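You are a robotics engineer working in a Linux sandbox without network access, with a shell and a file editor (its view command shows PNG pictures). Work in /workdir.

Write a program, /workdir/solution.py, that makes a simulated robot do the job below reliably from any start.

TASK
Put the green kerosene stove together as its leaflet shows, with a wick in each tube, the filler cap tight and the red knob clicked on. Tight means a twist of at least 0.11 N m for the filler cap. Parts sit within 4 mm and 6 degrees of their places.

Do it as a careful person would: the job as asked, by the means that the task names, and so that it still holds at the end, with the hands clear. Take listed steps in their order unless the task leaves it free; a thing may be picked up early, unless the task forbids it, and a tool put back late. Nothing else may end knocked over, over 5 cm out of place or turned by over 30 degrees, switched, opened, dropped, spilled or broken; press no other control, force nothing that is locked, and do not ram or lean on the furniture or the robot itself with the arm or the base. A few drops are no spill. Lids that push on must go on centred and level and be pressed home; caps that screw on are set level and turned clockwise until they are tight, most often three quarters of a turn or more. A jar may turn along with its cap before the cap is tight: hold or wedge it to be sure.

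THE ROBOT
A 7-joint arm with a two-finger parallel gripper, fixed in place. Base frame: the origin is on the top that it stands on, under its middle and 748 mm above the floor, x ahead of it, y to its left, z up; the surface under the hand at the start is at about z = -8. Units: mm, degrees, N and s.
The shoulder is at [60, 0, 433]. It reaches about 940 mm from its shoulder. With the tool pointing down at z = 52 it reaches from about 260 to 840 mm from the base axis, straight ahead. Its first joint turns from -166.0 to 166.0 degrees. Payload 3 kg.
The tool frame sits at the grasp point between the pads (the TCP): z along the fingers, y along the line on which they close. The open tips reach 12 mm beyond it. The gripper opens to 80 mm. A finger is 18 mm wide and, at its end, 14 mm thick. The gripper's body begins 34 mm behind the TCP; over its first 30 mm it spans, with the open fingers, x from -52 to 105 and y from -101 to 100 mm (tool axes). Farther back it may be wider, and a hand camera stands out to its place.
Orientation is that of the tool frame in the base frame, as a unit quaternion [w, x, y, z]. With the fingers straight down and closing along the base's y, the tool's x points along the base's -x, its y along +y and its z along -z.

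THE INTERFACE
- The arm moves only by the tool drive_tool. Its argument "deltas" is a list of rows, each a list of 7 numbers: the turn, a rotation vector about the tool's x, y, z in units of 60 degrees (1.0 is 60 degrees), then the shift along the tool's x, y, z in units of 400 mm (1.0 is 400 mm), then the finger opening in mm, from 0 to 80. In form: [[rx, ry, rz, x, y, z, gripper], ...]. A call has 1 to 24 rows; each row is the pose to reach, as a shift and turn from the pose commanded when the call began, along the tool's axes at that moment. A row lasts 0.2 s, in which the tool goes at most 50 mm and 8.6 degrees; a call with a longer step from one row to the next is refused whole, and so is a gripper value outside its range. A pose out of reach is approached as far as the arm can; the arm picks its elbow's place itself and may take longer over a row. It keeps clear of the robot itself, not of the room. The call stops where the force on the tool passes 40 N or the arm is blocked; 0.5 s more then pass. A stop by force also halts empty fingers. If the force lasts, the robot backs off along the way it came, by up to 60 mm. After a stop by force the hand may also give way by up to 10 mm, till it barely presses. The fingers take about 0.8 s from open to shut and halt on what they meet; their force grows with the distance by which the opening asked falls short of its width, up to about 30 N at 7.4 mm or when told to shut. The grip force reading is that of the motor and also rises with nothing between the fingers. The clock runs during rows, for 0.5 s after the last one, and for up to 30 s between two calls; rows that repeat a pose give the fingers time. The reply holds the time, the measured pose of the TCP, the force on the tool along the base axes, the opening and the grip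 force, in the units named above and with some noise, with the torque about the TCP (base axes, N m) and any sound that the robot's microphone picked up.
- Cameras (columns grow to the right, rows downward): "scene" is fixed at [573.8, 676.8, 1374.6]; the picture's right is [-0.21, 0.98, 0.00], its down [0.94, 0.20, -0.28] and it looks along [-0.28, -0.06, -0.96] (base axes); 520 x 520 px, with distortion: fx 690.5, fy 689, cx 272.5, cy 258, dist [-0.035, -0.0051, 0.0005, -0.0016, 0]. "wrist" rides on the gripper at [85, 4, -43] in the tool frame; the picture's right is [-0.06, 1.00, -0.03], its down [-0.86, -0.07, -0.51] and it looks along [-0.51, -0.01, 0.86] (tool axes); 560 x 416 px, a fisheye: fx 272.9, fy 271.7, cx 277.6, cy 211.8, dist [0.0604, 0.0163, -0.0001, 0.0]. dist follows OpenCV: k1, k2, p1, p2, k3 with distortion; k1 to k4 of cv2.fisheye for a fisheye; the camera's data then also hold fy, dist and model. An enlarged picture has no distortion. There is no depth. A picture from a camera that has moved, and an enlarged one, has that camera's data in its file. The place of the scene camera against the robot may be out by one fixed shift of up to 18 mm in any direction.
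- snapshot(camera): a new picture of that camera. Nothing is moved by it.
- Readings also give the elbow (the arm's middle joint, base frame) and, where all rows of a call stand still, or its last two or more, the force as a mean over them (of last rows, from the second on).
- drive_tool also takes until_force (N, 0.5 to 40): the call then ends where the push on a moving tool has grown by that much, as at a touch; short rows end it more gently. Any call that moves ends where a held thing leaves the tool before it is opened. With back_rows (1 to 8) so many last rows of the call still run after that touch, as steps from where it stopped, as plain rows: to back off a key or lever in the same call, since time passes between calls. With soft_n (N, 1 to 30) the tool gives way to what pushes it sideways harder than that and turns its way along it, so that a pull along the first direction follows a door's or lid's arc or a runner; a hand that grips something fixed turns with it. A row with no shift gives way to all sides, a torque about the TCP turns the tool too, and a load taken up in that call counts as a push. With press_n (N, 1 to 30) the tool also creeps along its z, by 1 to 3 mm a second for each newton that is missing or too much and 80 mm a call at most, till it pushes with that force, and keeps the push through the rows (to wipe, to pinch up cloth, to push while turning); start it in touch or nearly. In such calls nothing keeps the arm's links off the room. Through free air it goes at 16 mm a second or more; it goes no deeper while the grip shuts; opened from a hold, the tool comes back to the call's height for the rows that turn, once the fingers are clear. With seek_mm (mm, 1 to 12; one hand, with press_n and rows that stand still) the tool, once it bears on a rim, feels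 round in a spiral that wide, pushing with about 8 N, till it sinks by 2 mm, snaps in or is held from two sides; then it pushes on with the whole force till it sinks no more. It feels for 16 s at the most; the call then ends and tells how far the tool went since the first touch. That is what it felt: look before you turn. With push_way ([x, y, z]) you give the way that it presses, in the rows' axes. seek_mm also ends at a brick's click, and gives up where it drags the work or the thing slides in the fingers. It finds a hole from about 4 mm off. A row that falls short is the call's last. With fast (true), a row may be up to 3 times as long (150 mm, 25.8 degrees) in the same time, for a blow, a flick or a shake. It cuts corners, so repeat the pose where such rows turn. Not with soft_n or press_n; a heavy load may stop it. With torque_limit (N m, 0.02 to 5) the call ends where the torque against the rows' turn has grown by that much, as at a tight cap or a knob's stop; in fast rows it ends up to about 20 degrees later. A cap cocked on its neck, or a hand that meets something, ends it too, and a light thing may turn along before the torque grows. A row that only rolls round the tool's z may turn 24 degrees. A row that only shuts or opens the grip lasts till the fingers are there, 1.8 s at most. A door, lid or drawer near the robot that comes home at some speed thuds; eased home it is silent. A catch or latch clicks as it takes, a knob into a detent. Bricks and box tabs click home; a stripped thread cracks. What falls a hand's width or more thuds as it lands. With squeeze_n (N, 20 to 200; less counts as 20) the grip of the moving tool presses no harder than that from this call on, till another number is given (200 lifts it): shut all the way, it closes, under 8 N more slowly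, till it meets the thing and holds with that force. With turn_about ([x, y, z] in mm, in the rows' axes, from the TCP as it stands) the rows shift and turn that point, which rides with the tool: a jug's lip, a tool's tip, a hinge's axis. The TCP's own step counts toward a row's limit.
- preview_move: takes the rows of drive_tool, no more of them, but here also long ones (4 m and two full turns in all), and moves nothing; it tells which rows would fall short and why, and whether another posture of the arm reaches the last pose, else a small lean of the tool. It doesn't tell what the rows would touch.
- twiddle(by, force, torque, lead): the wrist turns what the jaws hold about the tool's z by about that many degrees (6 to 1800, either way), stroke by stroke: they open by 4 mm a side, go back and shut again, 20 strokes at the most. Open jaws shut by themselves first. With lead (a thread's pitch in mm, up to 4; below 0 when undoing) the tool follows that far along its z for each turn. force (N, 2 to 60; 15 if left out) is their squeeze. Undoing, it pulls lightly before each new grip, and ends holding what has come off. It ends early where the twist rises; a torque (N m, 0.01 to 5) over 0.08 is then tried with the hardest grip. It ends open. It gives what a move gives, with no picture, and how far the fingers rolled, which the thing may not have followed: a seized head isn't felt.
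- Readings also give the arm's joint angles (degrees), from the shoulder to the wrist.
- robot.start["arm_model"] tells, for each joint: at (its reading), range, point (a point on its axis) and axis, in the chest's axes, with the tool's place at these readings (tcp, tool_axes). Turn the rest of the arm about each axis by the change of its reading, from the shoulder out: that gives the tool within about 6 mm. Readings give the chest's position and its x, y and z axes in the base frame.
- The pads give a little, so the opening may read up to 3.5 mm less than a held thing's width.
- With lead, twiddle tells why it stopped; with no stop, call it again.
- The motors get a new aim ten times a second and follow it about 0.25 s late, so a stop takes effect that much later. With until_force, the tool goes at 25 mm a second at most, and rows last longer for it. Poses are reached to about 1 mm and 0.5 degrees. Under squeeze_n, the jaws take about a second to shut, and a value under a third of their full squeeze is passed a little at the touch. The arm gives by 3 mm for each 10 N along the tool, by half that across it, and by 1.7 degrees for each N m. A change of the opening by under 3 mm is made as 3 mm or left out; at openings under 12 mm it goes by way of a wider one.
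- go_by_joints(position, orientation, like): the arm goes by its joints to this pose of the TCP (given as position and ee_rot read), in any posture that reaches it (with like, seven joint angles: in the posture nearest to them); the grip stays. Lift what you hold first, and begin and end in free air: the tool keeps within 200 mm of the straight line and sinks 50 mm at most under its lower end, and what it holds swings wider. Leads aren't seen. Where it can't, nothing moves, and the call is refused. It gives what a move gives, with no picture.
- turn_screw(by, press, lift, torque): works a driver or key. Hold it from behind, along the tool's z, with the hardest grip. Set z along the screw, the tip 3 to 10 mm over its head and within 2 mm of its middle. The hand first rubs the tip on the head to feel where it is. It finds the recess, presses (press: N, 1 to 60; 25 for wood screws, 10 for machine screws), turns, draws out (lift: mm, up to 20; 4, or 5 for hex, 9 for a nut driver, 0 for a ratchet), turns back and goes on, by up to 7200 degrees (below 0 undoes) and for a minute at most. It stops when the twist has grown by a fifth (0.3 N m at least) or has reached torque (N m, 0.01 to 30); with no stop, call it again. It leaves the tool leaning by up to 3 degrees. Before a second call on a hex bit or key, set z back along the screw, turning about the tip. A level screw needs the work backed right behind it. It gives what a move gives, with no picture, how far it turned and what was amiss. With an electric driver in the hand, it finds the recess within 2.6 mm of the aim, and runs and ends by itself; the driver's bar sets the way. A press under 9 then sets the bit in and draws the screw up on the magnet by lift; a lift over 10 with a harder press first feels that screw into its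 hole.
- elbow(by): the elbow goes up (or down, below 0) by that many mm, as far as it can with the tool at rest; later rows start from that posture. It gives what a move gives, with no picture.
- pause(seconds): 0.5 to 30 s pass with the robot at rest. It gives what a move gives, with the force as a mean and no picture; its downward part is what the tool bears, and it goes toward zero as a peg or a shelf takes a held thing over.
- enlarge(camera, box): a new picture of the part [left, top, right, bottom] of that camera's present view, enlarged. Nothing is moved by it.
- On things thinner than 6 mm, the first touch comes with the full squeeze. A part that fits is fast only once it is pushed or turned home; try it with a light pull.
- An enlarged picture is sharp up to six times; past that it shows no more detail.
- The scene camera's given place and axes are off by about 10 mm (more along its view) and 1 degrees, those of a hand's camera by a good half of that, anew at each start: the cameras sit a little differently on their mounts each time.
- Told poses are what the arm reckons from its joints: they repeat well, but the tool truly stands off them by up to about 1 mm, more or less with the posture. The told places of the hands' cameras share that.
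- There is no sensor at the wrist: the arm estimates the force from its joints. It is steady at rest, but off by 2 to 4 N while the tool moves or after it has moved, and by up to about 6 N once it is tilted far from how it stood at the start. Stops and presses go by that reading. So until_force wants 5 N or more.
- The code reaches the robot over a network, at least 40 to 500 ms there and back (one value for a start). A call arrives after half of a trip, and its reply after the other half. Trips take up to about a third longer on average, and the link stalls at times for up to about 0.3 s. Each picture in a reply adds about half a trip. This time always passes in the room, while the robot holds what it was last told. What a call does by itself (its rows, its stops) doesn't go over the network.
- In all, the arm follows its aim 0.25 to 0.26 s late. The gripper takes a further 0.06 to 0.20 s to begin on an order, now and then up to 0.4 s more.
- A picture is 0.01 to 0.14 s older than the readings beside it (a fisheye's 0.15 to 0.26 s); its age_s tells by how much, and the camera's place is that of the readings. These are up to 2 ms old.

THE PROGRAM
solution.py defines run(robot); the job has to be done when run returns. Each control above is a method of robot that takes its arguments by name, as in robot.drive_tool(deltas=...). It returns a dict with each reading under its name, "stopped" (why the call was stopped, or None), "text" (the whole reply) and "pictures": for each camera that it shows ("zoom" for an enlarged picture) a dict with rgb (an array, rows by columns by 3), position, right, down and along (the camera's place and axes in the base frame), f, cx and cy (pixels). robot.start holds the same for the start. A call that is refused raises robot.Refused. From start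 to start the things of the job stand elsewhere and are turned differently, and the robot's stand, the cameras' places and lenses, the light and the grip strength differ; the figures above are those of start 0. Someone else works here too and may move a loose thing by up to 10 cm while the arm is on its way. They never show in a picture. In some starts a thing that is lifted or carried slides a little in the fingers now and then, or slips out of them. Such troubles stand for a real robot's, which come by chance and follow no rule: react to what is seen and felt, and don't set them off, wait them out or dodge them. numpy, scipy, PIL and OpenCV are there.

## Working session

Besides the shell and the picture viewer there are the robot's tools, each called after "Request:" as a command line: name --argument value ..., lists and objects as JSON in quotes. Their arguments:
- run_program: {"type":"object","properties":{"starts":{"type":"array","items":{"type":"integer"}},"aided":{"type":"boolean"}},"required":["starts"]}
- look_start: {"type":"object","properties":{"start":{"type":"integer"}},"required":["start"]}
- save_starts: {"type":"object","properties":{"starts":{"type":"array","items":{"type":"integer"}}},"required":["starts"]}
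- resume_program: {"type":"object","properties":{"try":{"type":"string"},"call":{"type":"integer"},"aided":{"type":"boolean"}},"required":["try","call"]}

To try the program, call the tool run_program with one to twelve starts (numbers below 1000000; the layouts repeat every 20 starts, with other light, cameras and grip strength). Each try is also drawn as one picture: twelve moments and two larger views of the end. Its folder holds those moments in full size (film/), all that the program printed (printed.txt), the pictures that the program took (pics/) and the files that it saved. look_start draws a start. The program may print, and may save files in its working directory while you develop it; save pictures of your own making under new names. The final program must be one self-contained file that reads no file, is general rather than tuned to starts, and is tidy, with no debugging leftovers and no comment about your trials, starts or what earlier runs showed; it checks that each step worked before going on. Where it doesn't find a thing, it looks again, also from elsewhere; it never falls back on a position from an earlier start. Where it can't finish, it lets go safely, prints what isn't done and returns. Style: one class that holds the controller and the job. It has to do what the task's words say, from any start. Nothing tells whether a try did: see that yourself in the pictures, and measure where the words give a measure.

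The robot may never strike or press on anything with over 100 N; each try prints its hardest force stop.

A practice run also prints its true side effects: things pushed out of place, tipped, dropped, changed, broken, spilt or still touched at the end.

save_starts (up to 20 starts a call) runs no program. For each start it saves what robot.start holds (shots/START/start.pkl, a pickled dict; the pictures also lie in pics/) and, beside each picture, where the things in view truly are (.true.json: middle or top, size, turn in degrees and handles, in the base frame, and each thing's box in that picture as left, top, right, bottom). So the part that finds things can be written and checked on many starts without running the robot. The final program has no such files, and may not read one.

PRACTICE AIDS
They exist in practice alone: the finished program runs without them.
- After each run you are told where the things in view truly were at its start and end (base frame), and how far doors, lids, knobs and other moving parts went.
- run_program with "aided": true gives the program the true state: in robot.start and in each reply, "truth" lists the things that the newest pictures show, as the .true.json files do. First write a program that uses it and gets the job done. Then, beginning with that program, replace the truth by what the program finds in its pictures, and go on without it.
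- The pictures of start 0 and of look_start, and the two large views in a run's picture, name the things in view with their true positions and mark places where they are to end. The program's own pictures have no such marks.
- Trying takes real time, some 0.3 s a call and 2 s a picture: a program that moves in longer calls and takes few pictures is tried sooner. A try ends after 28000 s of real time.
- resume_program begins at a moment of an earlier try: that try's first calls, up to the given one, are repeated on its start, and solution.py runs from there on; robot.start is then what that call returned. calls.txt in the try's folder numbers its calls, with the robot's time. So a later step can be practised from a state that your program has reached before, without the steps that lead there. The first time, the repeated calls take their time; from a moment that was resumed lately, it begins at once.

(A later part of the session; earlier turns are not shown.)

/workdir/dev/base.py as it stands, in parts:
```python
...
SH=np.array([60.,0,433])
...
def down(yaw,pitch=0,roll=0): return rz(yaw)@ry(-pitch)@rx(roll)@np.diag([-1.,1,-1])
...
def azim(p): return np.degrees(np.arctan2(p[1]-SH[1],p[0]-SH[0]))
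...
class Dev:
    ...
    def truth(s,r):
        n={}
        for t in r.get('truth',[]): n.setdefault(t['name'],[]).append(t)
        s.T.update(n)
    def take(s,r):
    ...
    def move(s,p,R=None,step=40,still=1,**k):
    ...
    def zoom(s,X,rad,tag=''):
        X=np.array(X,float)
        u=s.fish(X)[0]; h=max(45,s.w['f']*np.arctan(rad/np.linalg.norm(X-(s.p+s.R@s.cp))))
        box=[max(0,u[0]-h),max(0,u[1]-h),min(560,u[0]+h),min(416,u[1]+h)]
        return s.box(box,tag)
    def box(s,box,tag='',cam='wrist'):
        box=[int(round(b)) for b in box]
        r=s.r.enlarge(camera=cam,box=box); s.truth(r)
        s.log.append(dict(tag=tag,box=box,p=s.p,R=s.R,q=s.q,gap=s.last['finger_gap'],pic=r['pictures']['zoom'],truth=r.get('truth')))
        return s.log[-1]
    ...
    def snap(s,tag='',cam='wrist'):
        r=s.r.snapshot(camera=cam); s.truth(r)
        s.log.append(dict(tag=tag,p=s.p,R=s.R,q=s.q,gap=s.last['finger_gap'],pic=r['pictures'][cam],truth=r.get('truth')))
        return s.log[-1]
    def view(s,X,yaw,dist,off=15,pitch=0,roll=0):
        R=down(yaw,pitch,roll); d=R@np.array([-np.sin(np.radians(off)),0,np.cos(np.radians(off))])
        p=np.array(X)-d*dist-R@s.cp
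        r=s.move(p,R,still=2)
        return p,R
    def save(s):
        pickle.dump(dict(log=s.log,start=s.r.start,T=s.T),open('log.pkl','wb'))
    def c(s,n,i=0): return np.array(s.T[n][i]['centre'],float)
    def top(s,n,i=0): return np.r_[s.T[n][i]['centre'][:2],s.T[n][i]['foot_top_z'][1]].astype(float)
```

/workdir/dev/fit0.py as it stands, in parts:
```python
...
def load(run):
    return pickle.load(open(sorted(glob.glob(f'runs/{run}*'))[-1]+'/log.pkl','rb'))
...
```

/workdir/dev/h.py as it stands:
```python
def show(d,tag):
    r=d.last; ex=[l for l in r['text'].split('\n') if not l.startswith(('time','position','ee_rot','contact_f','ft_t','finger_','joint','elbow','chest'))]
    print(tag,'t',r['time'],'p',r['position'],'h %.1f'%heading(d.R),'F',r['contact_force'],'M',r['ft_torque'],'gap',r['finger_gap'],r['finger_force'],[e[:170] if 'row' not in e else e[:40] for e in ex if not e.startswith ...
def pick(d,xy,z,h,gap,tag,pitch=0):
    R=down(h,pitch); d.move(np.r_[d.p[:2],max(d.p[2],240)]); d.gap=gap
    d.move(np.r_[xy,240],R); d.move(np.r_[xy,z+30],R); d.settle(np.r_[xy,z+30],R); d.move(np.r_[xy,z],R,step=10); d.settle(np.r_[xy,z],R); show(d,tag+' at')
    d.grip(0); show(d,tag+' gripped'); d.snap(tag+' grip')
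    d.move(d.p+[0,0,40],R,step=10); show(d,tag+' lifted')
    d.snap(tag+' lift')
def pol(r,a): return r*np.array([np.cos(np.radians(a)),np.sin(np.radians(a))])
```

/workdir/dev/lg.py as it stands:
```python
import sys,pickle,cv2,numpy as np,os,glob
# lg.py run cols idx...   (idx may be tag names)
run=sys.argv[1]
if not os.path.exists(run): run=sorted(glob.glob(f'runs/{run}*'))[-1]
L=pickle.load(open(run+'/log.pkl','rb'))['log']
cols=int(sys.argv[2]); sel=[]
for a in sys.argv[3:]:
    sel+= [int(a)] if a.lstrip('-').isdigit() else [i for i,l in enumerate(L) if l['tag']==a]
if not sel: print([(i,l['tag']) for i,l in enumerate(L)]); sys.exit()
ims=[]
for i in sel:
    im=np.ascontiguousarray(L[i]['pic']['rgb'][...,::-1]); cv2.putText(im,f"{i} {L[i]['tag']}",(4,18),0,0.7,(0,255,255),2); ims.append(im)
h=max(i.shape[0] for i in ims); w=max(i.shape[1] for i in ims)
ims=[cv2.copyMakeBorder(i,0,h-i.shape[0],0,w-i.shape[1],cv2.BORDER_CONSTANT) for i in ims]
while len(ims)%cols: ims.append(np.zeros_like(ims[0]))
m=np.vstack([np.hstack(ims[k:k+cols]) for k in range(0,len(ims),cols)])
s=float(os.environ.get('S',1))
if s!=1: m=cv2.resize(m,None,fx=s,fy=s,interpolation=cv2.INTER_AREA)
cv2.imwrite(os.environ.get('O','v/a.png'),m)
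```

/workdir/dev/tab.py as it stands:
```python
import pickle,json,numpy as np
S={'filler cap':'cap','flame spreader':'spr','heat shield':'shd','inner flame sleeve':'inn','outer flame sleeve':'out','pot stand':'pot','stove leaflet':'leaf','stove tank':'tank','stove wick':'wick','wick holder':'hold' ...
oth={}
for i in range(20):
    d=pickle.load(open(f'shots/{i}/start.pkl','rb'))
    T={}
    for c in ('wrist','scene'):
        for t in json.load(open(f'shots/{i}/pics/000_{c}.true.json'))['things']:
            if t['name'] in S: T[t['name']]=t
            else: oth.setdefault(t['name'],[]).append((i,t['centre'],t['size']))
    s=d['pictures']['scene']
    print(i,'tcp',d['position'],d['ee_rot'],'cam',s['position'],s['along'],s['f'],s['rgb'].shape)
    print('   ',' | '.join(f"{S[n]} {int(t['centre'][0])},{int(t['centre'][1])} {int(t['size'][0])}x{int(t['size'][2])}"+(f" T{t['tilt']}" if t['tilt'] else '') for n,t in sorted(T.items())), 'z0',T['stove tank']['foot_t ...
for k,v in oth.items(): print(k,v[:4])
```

Request:
resume_program --try "008_start10" --call 185 --aided true

```text
start 10: the program ran to its end; ended at 595 s after 224 calls; force stops 3, the hardest at 108 N; side effects: none; picture: runs/009_start10/film.png
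truly, at the start (base frame, mm): stove tank middle [415.0, 299.0, 49.0], turned 99.0 degrees; stove wick middle [562.0, 485.0, 25.0], turned -165.0 degrees; stove wick middle [524.0, 477.0, 25.0], turned -122.0 degrees; stove wick middle [554.0, 523.0, 25.0], turned 91.0 degrees; stove wick middle [516.0, 515.0, 25.0], turned 4.0 degrees; stove wick middle [547.0, 561.0, 25.0], turned -168.0 degrees; stove wick middle [508.0, 553.0, 25.0], turned -88.0 degrees; inner flame sleeve middle [501.0, 633.0, 34.0], turned 25.0 degrees; outer flame sleeve middle [303.0, 662.0, 41.0], turned 31.0 degrees; flame spreader middle [536.0, -49.0, 8.0], turned -42.0 degrees; heat shield middle [335.0, 24.0, 48.0], turned 9.0 degrees; pot stand middle [364.0, 508.0, 61.0], turned 94.0 degrees; filler cap middle [556.0, 129.0, 2.0], turned 19.0 degrees; wick knob middle [558.0, 177.0, 3.0], turned -103.0 degrees
truly, at the end (base frame, mm): stove tank middle [409.0, 305.0, 49.0], turned 98.0 degrees; stove wick middle [405.0, 337.0, 98.0], turned 103.0 degrees; stove wick middle [380.0, 317.0, 98.0], turned -157.0 degrees; stove wick middle [384.0, 285.0, 98.0], turned 59.0 degrees; stove wick middle [413.0, 273.0, 98.0], turned -88.0 degrees; stove wick middle [434.0, 324.0, 98.0], turned -128.0 degrees; inner flame sleeve middle [498.0, 632.0, 34.0], turned 23.0 degrees; outer flame sleeve middle [410.0, 306.0, 108.0], turned -10.0 degrees; flame spreader middle [409.0, 305.0, 107.0], turned -12.0 degrees; heat shield middle [409.0, 306.0, 104.0], turned 51.0 degrees; pot stand middle [312.0, 501.0, 61.0], turned 89.0 degrees; filler cap middle [488.0, 316.0, 61.0], turned -130.0 degrees; wick knob middle [360.0, 369.0, 65.0], turned -99.0 degrees; wick holder middle [535.0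, 519.0, 7.0], turned 101.0 degrees; stove leaflet middle [122.0, 418.0, 125.0], turned 94.0 degrees; plunger middle [339.0, -121.0, 55.0], turned 98.0 degrees
669.6, 129.7] h 100.1 F [-0.7, -0.5, -1.1] M [-0.02, -0.17, 0.01] gap 2.5 28.1 ['stops so far: 3, the hardest at 108 N']
[([413.0, 301.0, 221.0], 1, [175.0, 268.0], -10.0)]
outer on 155.5 t 523.4 p [449.8, 279.8, 156.5] h 60.1 F [-0.8, -0.5, 0.2] M [-0.16, -0.3, -0.13] gap 2.5 28.1 ['stops so far: 3, the hardest at 108 N', 'stopped in row 19: the force on the tool']
open t 525.4 p [449.7, 279.8, 156.5] h 60.1 F [-0.7, -0.2, -0.1] M [-0.22, -0.28, -0.13] gap 6.9 0.1 ['stops so far: 3, the hardest at 108 N']
[([413.0, 302.0, 108.0], 0, [62.0, 154.0], -10.0)] [([412.0, 301.0, 107.0], 0, [94.0, 120.0], -12.0)] [([498.0, 632.0, 34.0], 0, [-5.0, 74.0], 23.0)]
shield at t 537.5 p [334.5, -34.8, 102.7] h 0.1 F [-1.4, -0.4, -0.6] M [-0.01, -0.34, 0.05] gap 23.9 0.0 ['stops so far: 3, the hardest at 108 N']
shield gripped t 538.9 p [334.4, -34.8, 102.7] h 0.1 F [-1.8, -0.3, -0.5] M [0.02, -0.4, 0.05] gap 1.0 28.5 ['stops so far: 3, the hardest at 108 N']
shield lifted t 541.3 p [334.1, -34.9, 142.6] h 0.1 F [-0.8, -0.8, -2.4] M [-0.28, -0.12, -0.05] gap 1.0 28.0 ['stops so far: 3, the hardest at 108 N']
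[([411.0, 299.0, 225.0], 1, [171.0, 280.0], 51.0)]
shield on 166.4 t 562.9 p [449.8, 256.2, 166.5] h 40.0 F [-1.4, 1.0, -0.5] M [-0.11, -0.35, 0.04] gap 1.0 27.6 ['stops so far: 3, the hardest at 108 N']
open t 565.0 p [449.7, 256.2, 166.5] h 40.0 F [-1.4, 0.5, 0.7] M [-0.12, -0.39, 0.03] gap 7.9 0.0 ['stops so far: 3, the hardest at 108 N']
[([412.0, 301.0, 104.0], 0, [50.0, 157.0], 51.0)] [([413.0, 302.0, 108.0], 0, [62.0, 154.0], -10.0)]
stand at t 574.0 p [408.5, 441.8, 114.5] h 33.8 F [-0.6, -0.2, 0.4] M [-0.11, -0.17, -0.08] gap 43.9 0.0 ['stops so far: 3, the hardest at 108 N']
stand gripped t 575.4 p [408.3, 442.0, 114.9] h 33.8 F [-0.6, -0.1, 0.0] M [0.06, -0.27, 0.02] gap 0.0 21.6 ['stops so far: 3, the hardest at 108 N']
stand lifted t 578.0 p [407.6, 442.1, 155.8] h 33.8 F [0.2, -0.6, -0.9] M [-0.14, -0.01, 0.02] gap 0.0 21.9 ['stops so far: 3, the hardest at 108 N']
[([312.0, 501.0, 61.0], 68, [-48.0, 169.0], 89.0)]
[([312.0, 501.0, 61.0], 68, [-48.0, 169.0], 89.0)]
stand on 170.4 t 589.4 p [461.6, 238.4, 167.5] h 38.1 F [0.1, -0.8, -0.1] M [-0.08, -0.15, -0.05] gap 0.0 21.1 ['stops so far: 3, the hardest at 108 N']
open t 591.7 p [462.5, 236.7, 168.2] h 38.1 F [2.3, -3.5, 0.7] M [-0.19, -0.21, -0.03] gap 29.2 0.1 ['stops so far: 3, the hardest at 108 N']
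[([312.0, 501.0, 61.0], 68, [-48.0, 169.0], 89.0)] [([409.0, 305.0, 49.0], 0, [-5.0, 102.0], 98.0)]
```

```bash
cd /workdir; head -32 runs/009*/printed.txt | grep -v "^open" | cut -c1-420; python3 dev/lg.py 009 1
```

```text
wick at t 253.0 p [561.3, 484.7, 47.8] h 100.3 F [0.5, -1.2, 0.5] M [0.13, -0.07, -0.09] gap 24.3 0.0 []
wick gripped t 254.5 p [561.3, 484.7, 47.7] h 100.3 F [0.5, -1.2, 0.6] M [0.11, -0.08, -0.11] gap 9.0 28.2 []
wick lifted t 257.1 p [561.1, 485.0, 87.6] h 100.3 F [0.0, -0.6, -0.6] M [0.03, -0.16, -0.07] gap 9.0 28.3 []
[([407.0, 332.0, 133.0], 0, [108.0, 158.0], 103.0)]
wick on 119.1 t 271.7 p [407.7, 332.7, 119.8] h 7.9 F [0.5, -1.1, -0.3] M [-0.04, -0.04, -0.08] gap 9.0 28.0 ['stopped in row 15: the force on the tool']
[([408.0, 333.0, 98.0], 0, [73.0, 123.0], 103.0)]
wick on 119.1 t 299.4 p [382.9, 313.0, 146.7] h 68.1 F [-0.4, -1.1, -0.2] M [-0.13, -0.01, -0.13] gap 9.1 28.1 ['stops so far: 3, the hardest at 108 N', 'stopped in row 5: the force on the tool ']
[([383.0, 313.0, 98.0], 0, [73.0, 123.0], -156.0)]
wick on 119.1 t 322.7 p [387.2, 281.3, 119.5] h 68.1 F [0.4, 0.3, -0.2] M [-0.03, -0.18, -0.11] gap 8.8 28.2 ['stops so far: 3, the hardest at 108 N', 'stopped in row 14: the force on the tool']
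[([408.0, 333.0, 98.0], 0, [73.0, 123.0], 103.0)]
wick on 119.1 t 347.6 p [416.7, 269.3, 118.6] h 7.8 F [-0.6, -0.9, -0.1] M [-0.13, -0.15, -0.07] gap 9.0 28.1 ['stops so far: 3, the hardest at 108 N', 'stopped in row 15: the force on the tool']
[([408.0, 333.0, 98.0], 0, [73.0, 123.0], 103.0)]
wick on 119.1 t 376.0 p [441.8, 289.5, 119.5] h 67.8 F [-0.5, -1.4, 0.3] M [-0.08, -0.25, 0.04] gap 9.0 28.1 ['stops so far: 3, the hardest at 108 N', 'stopped in row 14: the force on the tool']
[([408.0, 333.0, 98.0], 0, [73.0, 123.0], 103.0)]
wick on 119.1 t 402.7 p [437.2, 320.6, 121.0] h 68.1 F [0.1, -0.2, -0.3] M [-0.03, 0.0, -0.1] gap 9.1 27.9 ['stops so far: 3, the hardest at 108 N', 'stopped in row 14: the force on the tool']
[([408.0, 333.0, 98.0], 0, [73.0, 123.0], 103.0), ([383.0, 313.0, 98.0], 0, [73.0, 123.0], -156.0), ([387.0, 281.0, 98.0], 0, [73.0, 123.0], 59.0), ([417.0, 269.0, 98.0], 0, [73.0, 123.0], -88.0), ([442.0, 289.0, 98.0], 0, [73.0, 123.0], 160.0), ([437.0, 321.0, 98.0], 0, [73.0, 123.0], -128.0)] [([412.0, 301.0, 49.0], 0, [-5.0, 102.0], 98.0)]
inner at t 421.7 p [500.7, 632.3, 67.4] h 99.8 F [-1.0, -1.0, 1.4] M [0.07, -0.07, 0.06] gap 69.7 0.1 ['stops so far: 3, the hardest at 108 N']
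inner gripped t 423.6 p [500.9, 632.4, 67.5] h 99.8 F [-1.0, -1.1, 1.3] M [0.0, -0.19, -0.06] gap 41.6 28.1 ['stops so far: 3, the hardest at 108 N']
inner lifted t 426.2 p [501.0, 632.3, 107.5] h 99.8 F [-0.4, -0.4, -0.4] M [0.06, -0.26, 0.01] gap 41.6 27.9 ['stops so far: 3, the hardest at 108 N']
[([498.0, 632.0, 34.0], 0, [-5.0, 74.0], 23.0)]
inner on 144.5 t 439.4 p [412.2, 301.1, 141.3] h 60.0 F [0.6, -0.1, -0.1] M [-0.13, -0.07, -0.08] gap 0.0 21.9 ['stops so far: 3, the hardest at 108 N']
spreader at t 459.7 p [535.9, -49.1, 19.4] h 0.1 F [-0.5, -1.4, -0.6] M [-0.05, 0.0, -0.18] gap 40.2 0.0 ['stops so far: 3, the hardest at 108 N']
spreader gripped t 461.2 p [536.1, -49.5, 19.7] h 0.1 F [-0.5, -1.0, -0.1] M [-0.04, -0.25, 0.06] gap 12.7 28.0 ['stops so far: 3, the hardest at 108 N']
spreader lifted t 463.8 p [536.5, -50.1, 59.8] h 0.1 F [-0.5, -0.3, -0.2] M [-0.07, -0.3, -0.18] gap 12.7 28.2 ['stops so far: 3, the hardest at 108 N']
[([412.0, 302.0, 170.0], 1, [157.0, 183.0], -12.0)]
[(0, 'wick grip'), (1, 'wick lift'), (2, 'wickin'), (3, 'wick over'), (4, 'wick on'), (5, 'wickin'), (6, 'wick over'), (7, 'wick on'), (8, 'wickin'), (9, 'wick over'), (10, 'wick on'), (11, 'wickin'), (12, 'wick over'), (13, 'wick on'), (14, 'wickin'), (15, 'wick over'), (16, 'wick on'), (17, 'wickin'), (18, 'wick over'), (19, 'wick on'), (20, 'tank'), (21, 'inner grip'), (22, 'inner lift'), (23, 'inner over'), (24, 'inner on'), (25, 'spreader grip'), (26, 'spreader lift'), (27, 'spreader over'), (28, 'spreader on'), (29, 'outer grip'), (30, 'outer lift'), (31, 'outer over'), (32, 'outer on'), (33, ''), (34, 'shield grip'), (35, 'shield lift'), (36, 'shield over'), (37, 'shield on'), (38, ''), (39, 'stand grip'), (40, 'stand lift'), (41, 'stand lift'), (42, 'stand over'), (43, 'stand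 on'), (44, ''), (45, 'end')]
```

```bash
cd /workdir; S=0.7 python3 dev/lg.py 009 4 1 2 4 5 7 21 22 30 32 35 36 45; sed -n '18,34p' runs/009*/calls.txt | head -3; grep -n -i "stop" runs/009*/calls.txt | tail -14
```

```text
18 22.0 s snapshot
19 24.0 s drive_tool
20 24.3 s snapshot
```

View /workdir/v/a.png

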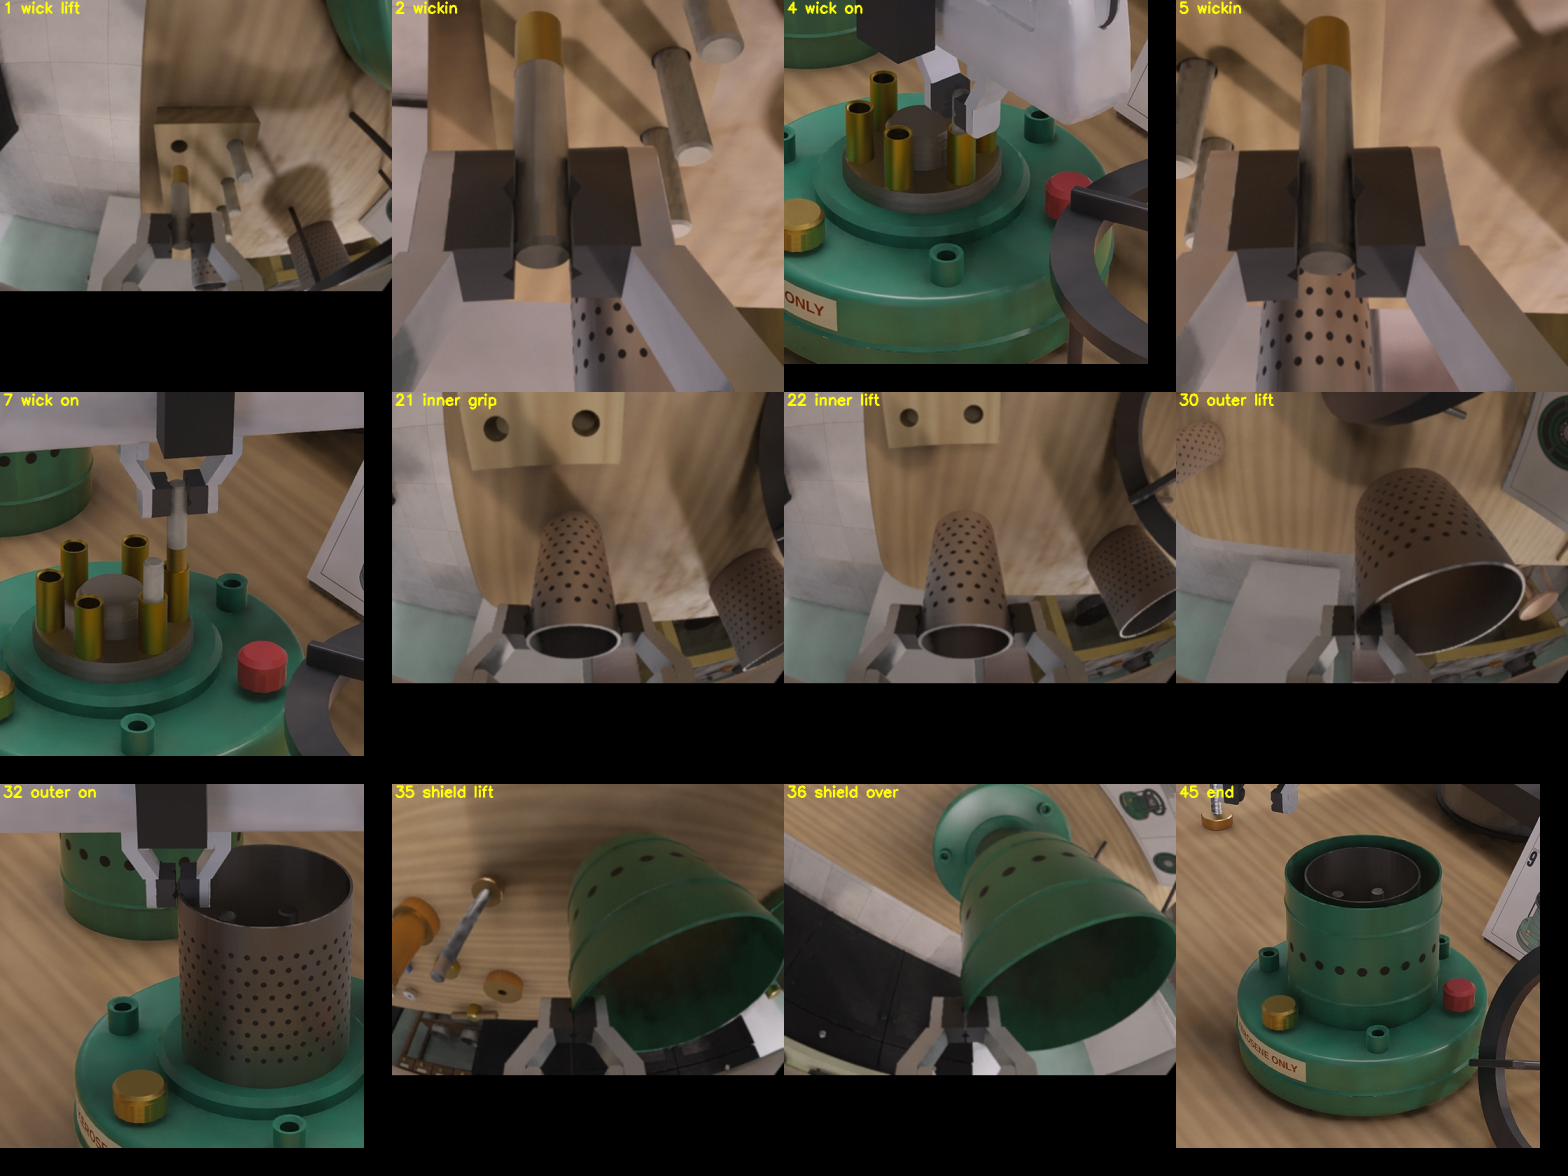

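Request:
save_starts --starts '[20,21,22,23,24,25,26,27,28,29,30,31,32,33,34,35,36,37,38,39]'

```text
shots/20: start.pkl, pics/000_scene.true.json, pics/000_wrist.true.json
shots/21: start.pkl, pics/000_scene.true.json, pics/000_wrist.true.json
shots/22: start.pkl, pics/000_scene.true.json, pics/000_wrist.true.json
shots/23: start.pkl, pics/000_scene.true.json, pics/000_wrist.true.json
shots/24: start.pkl, pics/000_scene.true.json, pics/000_wrist.true.json
shots/25: start.pkl, pics/000_scene.true.json, pics/000_wrist.true.json
shots/26: start.pkl, pics/000_scene.true.json, pics/000_wrist.true.json
shots/27: start.pkl, pics/000_scene.true.json, pics/000_wrist.true.json
shots/28: start.pkl, pics/000_scene.true.json, pics/000_wrist.true.json
shots/29: start.pkl, pics/000_scene.true.json, pics/000_wrist.true.json
shots/30: start.pkl, pics/000_scene.true.json, pics/000_wrist.true.json
shots/31: start.pkl, pics/000_scene.true.json, pics/000_wrist.true.json
shots/32: start.pkl, pics/000_scene.true.json, pics/000_wrist.true.json
shots/33: start.pkl, pics/000_scene.true.json, pics/000_wrist.true.json
shots/34: start.pkl, pics/000_scene.true.json, pics/000_wrist.true.json
shots/35: start.pkl, pics/000_scene.true.json, pics/000_wrist.true.json
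shots/36: start.pkl, pics/000_scene.true.json, pics/000_wrist.true.json
shots/37: start.pkl, pics/000_scene.true.json, pics/000_wrist.true.json
shots/38: start.pkl, pics/000_scene.true.json, pics/000_wrist.true.json
shots/39: start.pkl, pics/000_scene.true.json, pics/000_wrist.true.json
```

```bash
cd /workdir; sed -i 's/for i in range(20):/import sys\nfor i in range(int(sys.argv[1]),int(sys.argv[2])):/' dev/tab.py; python3 dev/tab.py 20 40 | head -12; python3 dev/tab.py 20 40 | grep -c " T[0-9]"; python3 - <<'E'
import pickle,cv2,numpy as np
ims=[pickle.load(open(f'shots/{i}/start.pkl','rb'))['pictures']['wrist']['rgb'] for i in range(20,40)]
m=np.vstack([np.hstack(ims[k:k+4]) for k in range(0,20,4)])
cv2.imwrite('v/a.png',cv2.resize(m[...,::-1],None,fx=.7,fy=.7,interpolation=cv2.INTER_AREA))
E
```

```text
20 tcp [335.6, 370.1, 323.9] [0.0, 0.001, 1.0, 0.0] cam [  33.7 1109.7  903.3] [ 0.1536 -0.547  -0.8229] 455.1 (520, 520, 3)
    cap 170,672 30x16 | spr 395,460 58x28 | shd -19,605 130x116 | inn -211,667 47x86 | out -94,791 97x101 | pot 340,301 195x144 | tank 168,498 217x117 | wick 13,755 11x54 | knob 506,362 27x18 z0 -8.0 yaw 137.0 None
21 tcp [31.2, 499.4, 278.8] [0.0, 0.0, 1.0, 0.0] cam [747.9 557.3 918.6] [-0.457   0.0182 -0.8893] 484.0 (520, 520, 3)
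    cap 441,368 30x16 | spr 523,295 59x28 | shd -5,604 132x117 | inn -26,807 47x86 | out -118,710 98x102 | pot 312,249 197x145 | leaf -119,430 406x257 | tank 161,479 220x118 | wick 67,727 11x55 | hold 113,716 126x26 | knob 247,648 27x18 z0 -2.0 yaw 52.0 138.0
22 tcp [14.5, 383.0, 289.5] [0.0, -0.002, 1.0, 0.0] cam [ 430.5  569.2 1029.7] [-0.2493  0.0499 -0.9671] 410.6 (520, 520, 3)
    cap 242,474 30x16 | spr 404,331 58x28 | shd -129,613 130x115 | inn -130,790 47x85 | out -233,744 97x100 | pot 196,247 194x143 | leaf -233,445 419x265 | tank 86,523 216x116 | wick -10,774 11x54 | knob 365,456 27x18 z0 -3.0 yaw 135.0 135.0
23 tcp [452.6, 175.0, 309.7] [0.0, 0.0, 1.0, 0.0] cam [ 738.7  219.6 1013.6] [-0.1919  0.1132 -0.9749] 473.8 (520, 520, 3)
    cap 603,311 30x16 | spr 576,49 57x28 | shd 363,662 128x114 | inn 536,693 46x84 | out 395,531 95x99 | pot 378,46 192x141 | tank 423,318 213x115 | wick 474,585 11x53 | knob 574,146 27x18 z0 -9.0 yaw 104.0 None
24 tcp [271.4, 341.5, 358.6] [0.0, -0.001, 1.0, 0.0] cam [ -42.4 1489.   946.7] [ 0.1776 -0.7574 -0.6283] 633.7 (520, 520, 3)
    cap 545,226 28x15 | spr 421,326 54x26 | shd 288,224 121x107 | inn 37,722 43x79 | out -132,699 90x93 | pot -20,600 181x133 | tank 118,447 201x108 | wick 139,610 10x50 | hold 181,596 115x24 | knob 289,477 25x17 z0 -6.0 yaw 129.0 None
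25 tcp [-68.4, 398.5, 364.7] [0.0, 0.0, 1.0, 0.0] cam [ 453.2  678.8 1016.1] [-0.3294 -0.1157 -0.9371] 511.2 (520, 520, 3)
    cap 397,459 29x15 | spr 336,397 55x27 | shd 271,251 123x109 | inn -20,780 44x81 | out -227,702 92x95 | pot -65,612 184x136 | leaf -177,419 398x252 | tank 92,468 205x110 | wick 20,724 10x51 | knob 475,383 26x17 z0 -5.0 yaw 154.0 138.0
0
```

View /workdir/v/a.png

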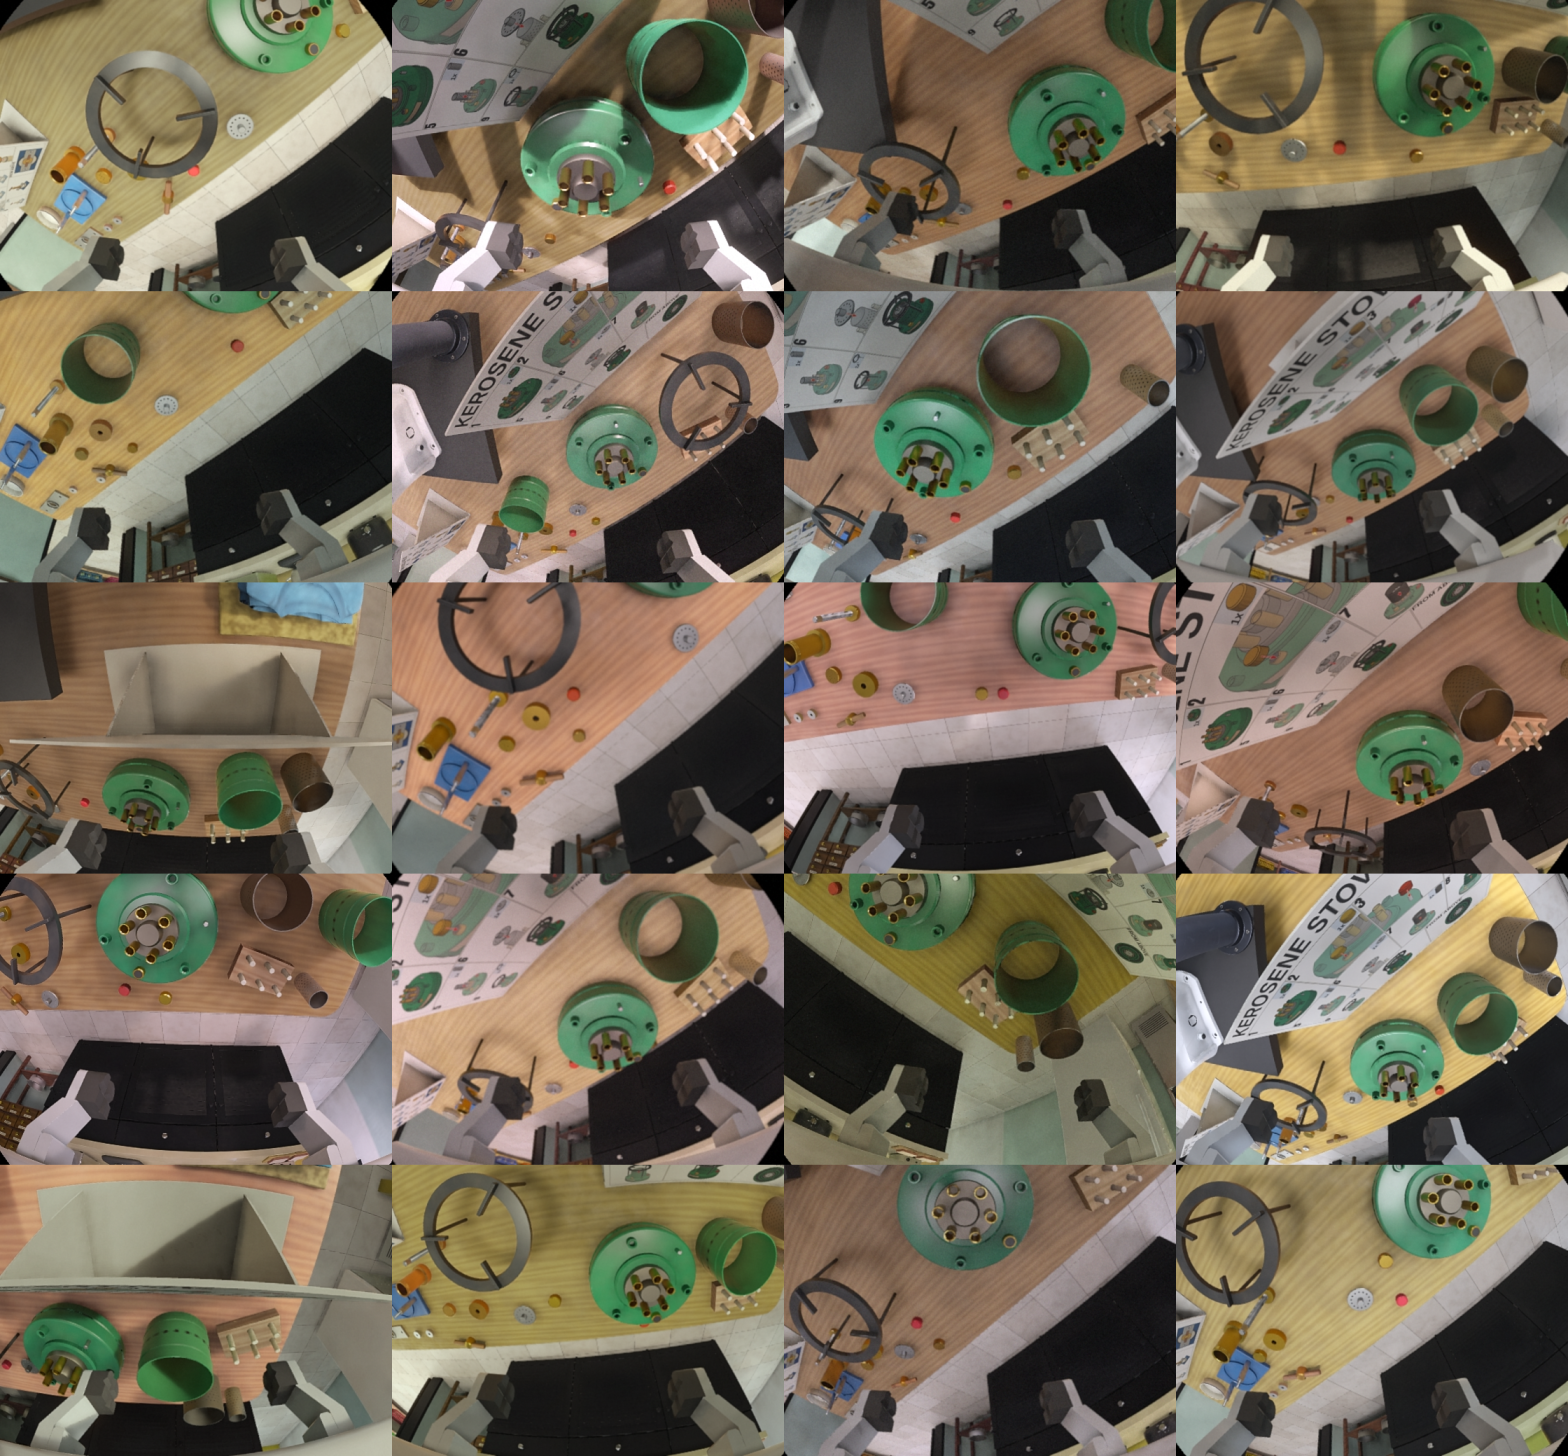

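```bash
cd /workdir; cat > dev/e7.py <<'E'
def run(robot):
    d=Dev(robot); t0=time.time()
    d.move(np.r_[d.p[:2],450])
    tk=d.top('stove tank'); a=azim(tk)
    for k in range(10):
        az=a-57+11*k; R=down(az,-22)
        d.move(np.r_[SH[:2]+pol(520,az),560]-R@d.cp,R,still=2)
        d.snap('sv'); d.box([160,0,400,240],'svi'); d.box([160,150,400,390],'svo')
        if k in(0,9): print(d.q)
    d.snap('scene','scene')
    for yaw,dist,off,pitch,roll in [(0,300,25,-15,0),(-80,230,25,0,0),(0,230,30,-25,-22),(0,230,30,-25,22),(95,230,25,0,0),(0,230,25,0,0)]:
        d.view(tk-[0,0,25],a+yaw,dist,off,pitch,roll); d.zoom(tk-[0,0,25],105,'tank')
    P=[('filler cap',45),('wick knob',45),('flame spreader',50),('pot stand',130),('heat shield',95),('outer flame sleeve',80),('inner flame sleeve',60),('stove wick',80)]
    for n,rad in sorted(P,key=lambda p:azim(d.c(p[0]))):
        X=np.mean([t['centre'] for t in d.T[n]],0); X[2]=d.top(n)[2]; a=azim(X)
        d.view(X,a,(370-X[2])/np.cos(np.radians(12)),25,-13)
        d.zoom(X,rad,n); d.snap('w '+n)
    print(time.time()-t0)
    d.save()
E
sed -i 's/        s.T.update(n)/        s.T.update({k:v for k,v in n.items() if len(v)>=len(s.T.get(k,[]))})/' dev/base.py
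cat dev/base.py dev/h.py dev/e7.py > solution.py
```

```text
(no output)
```

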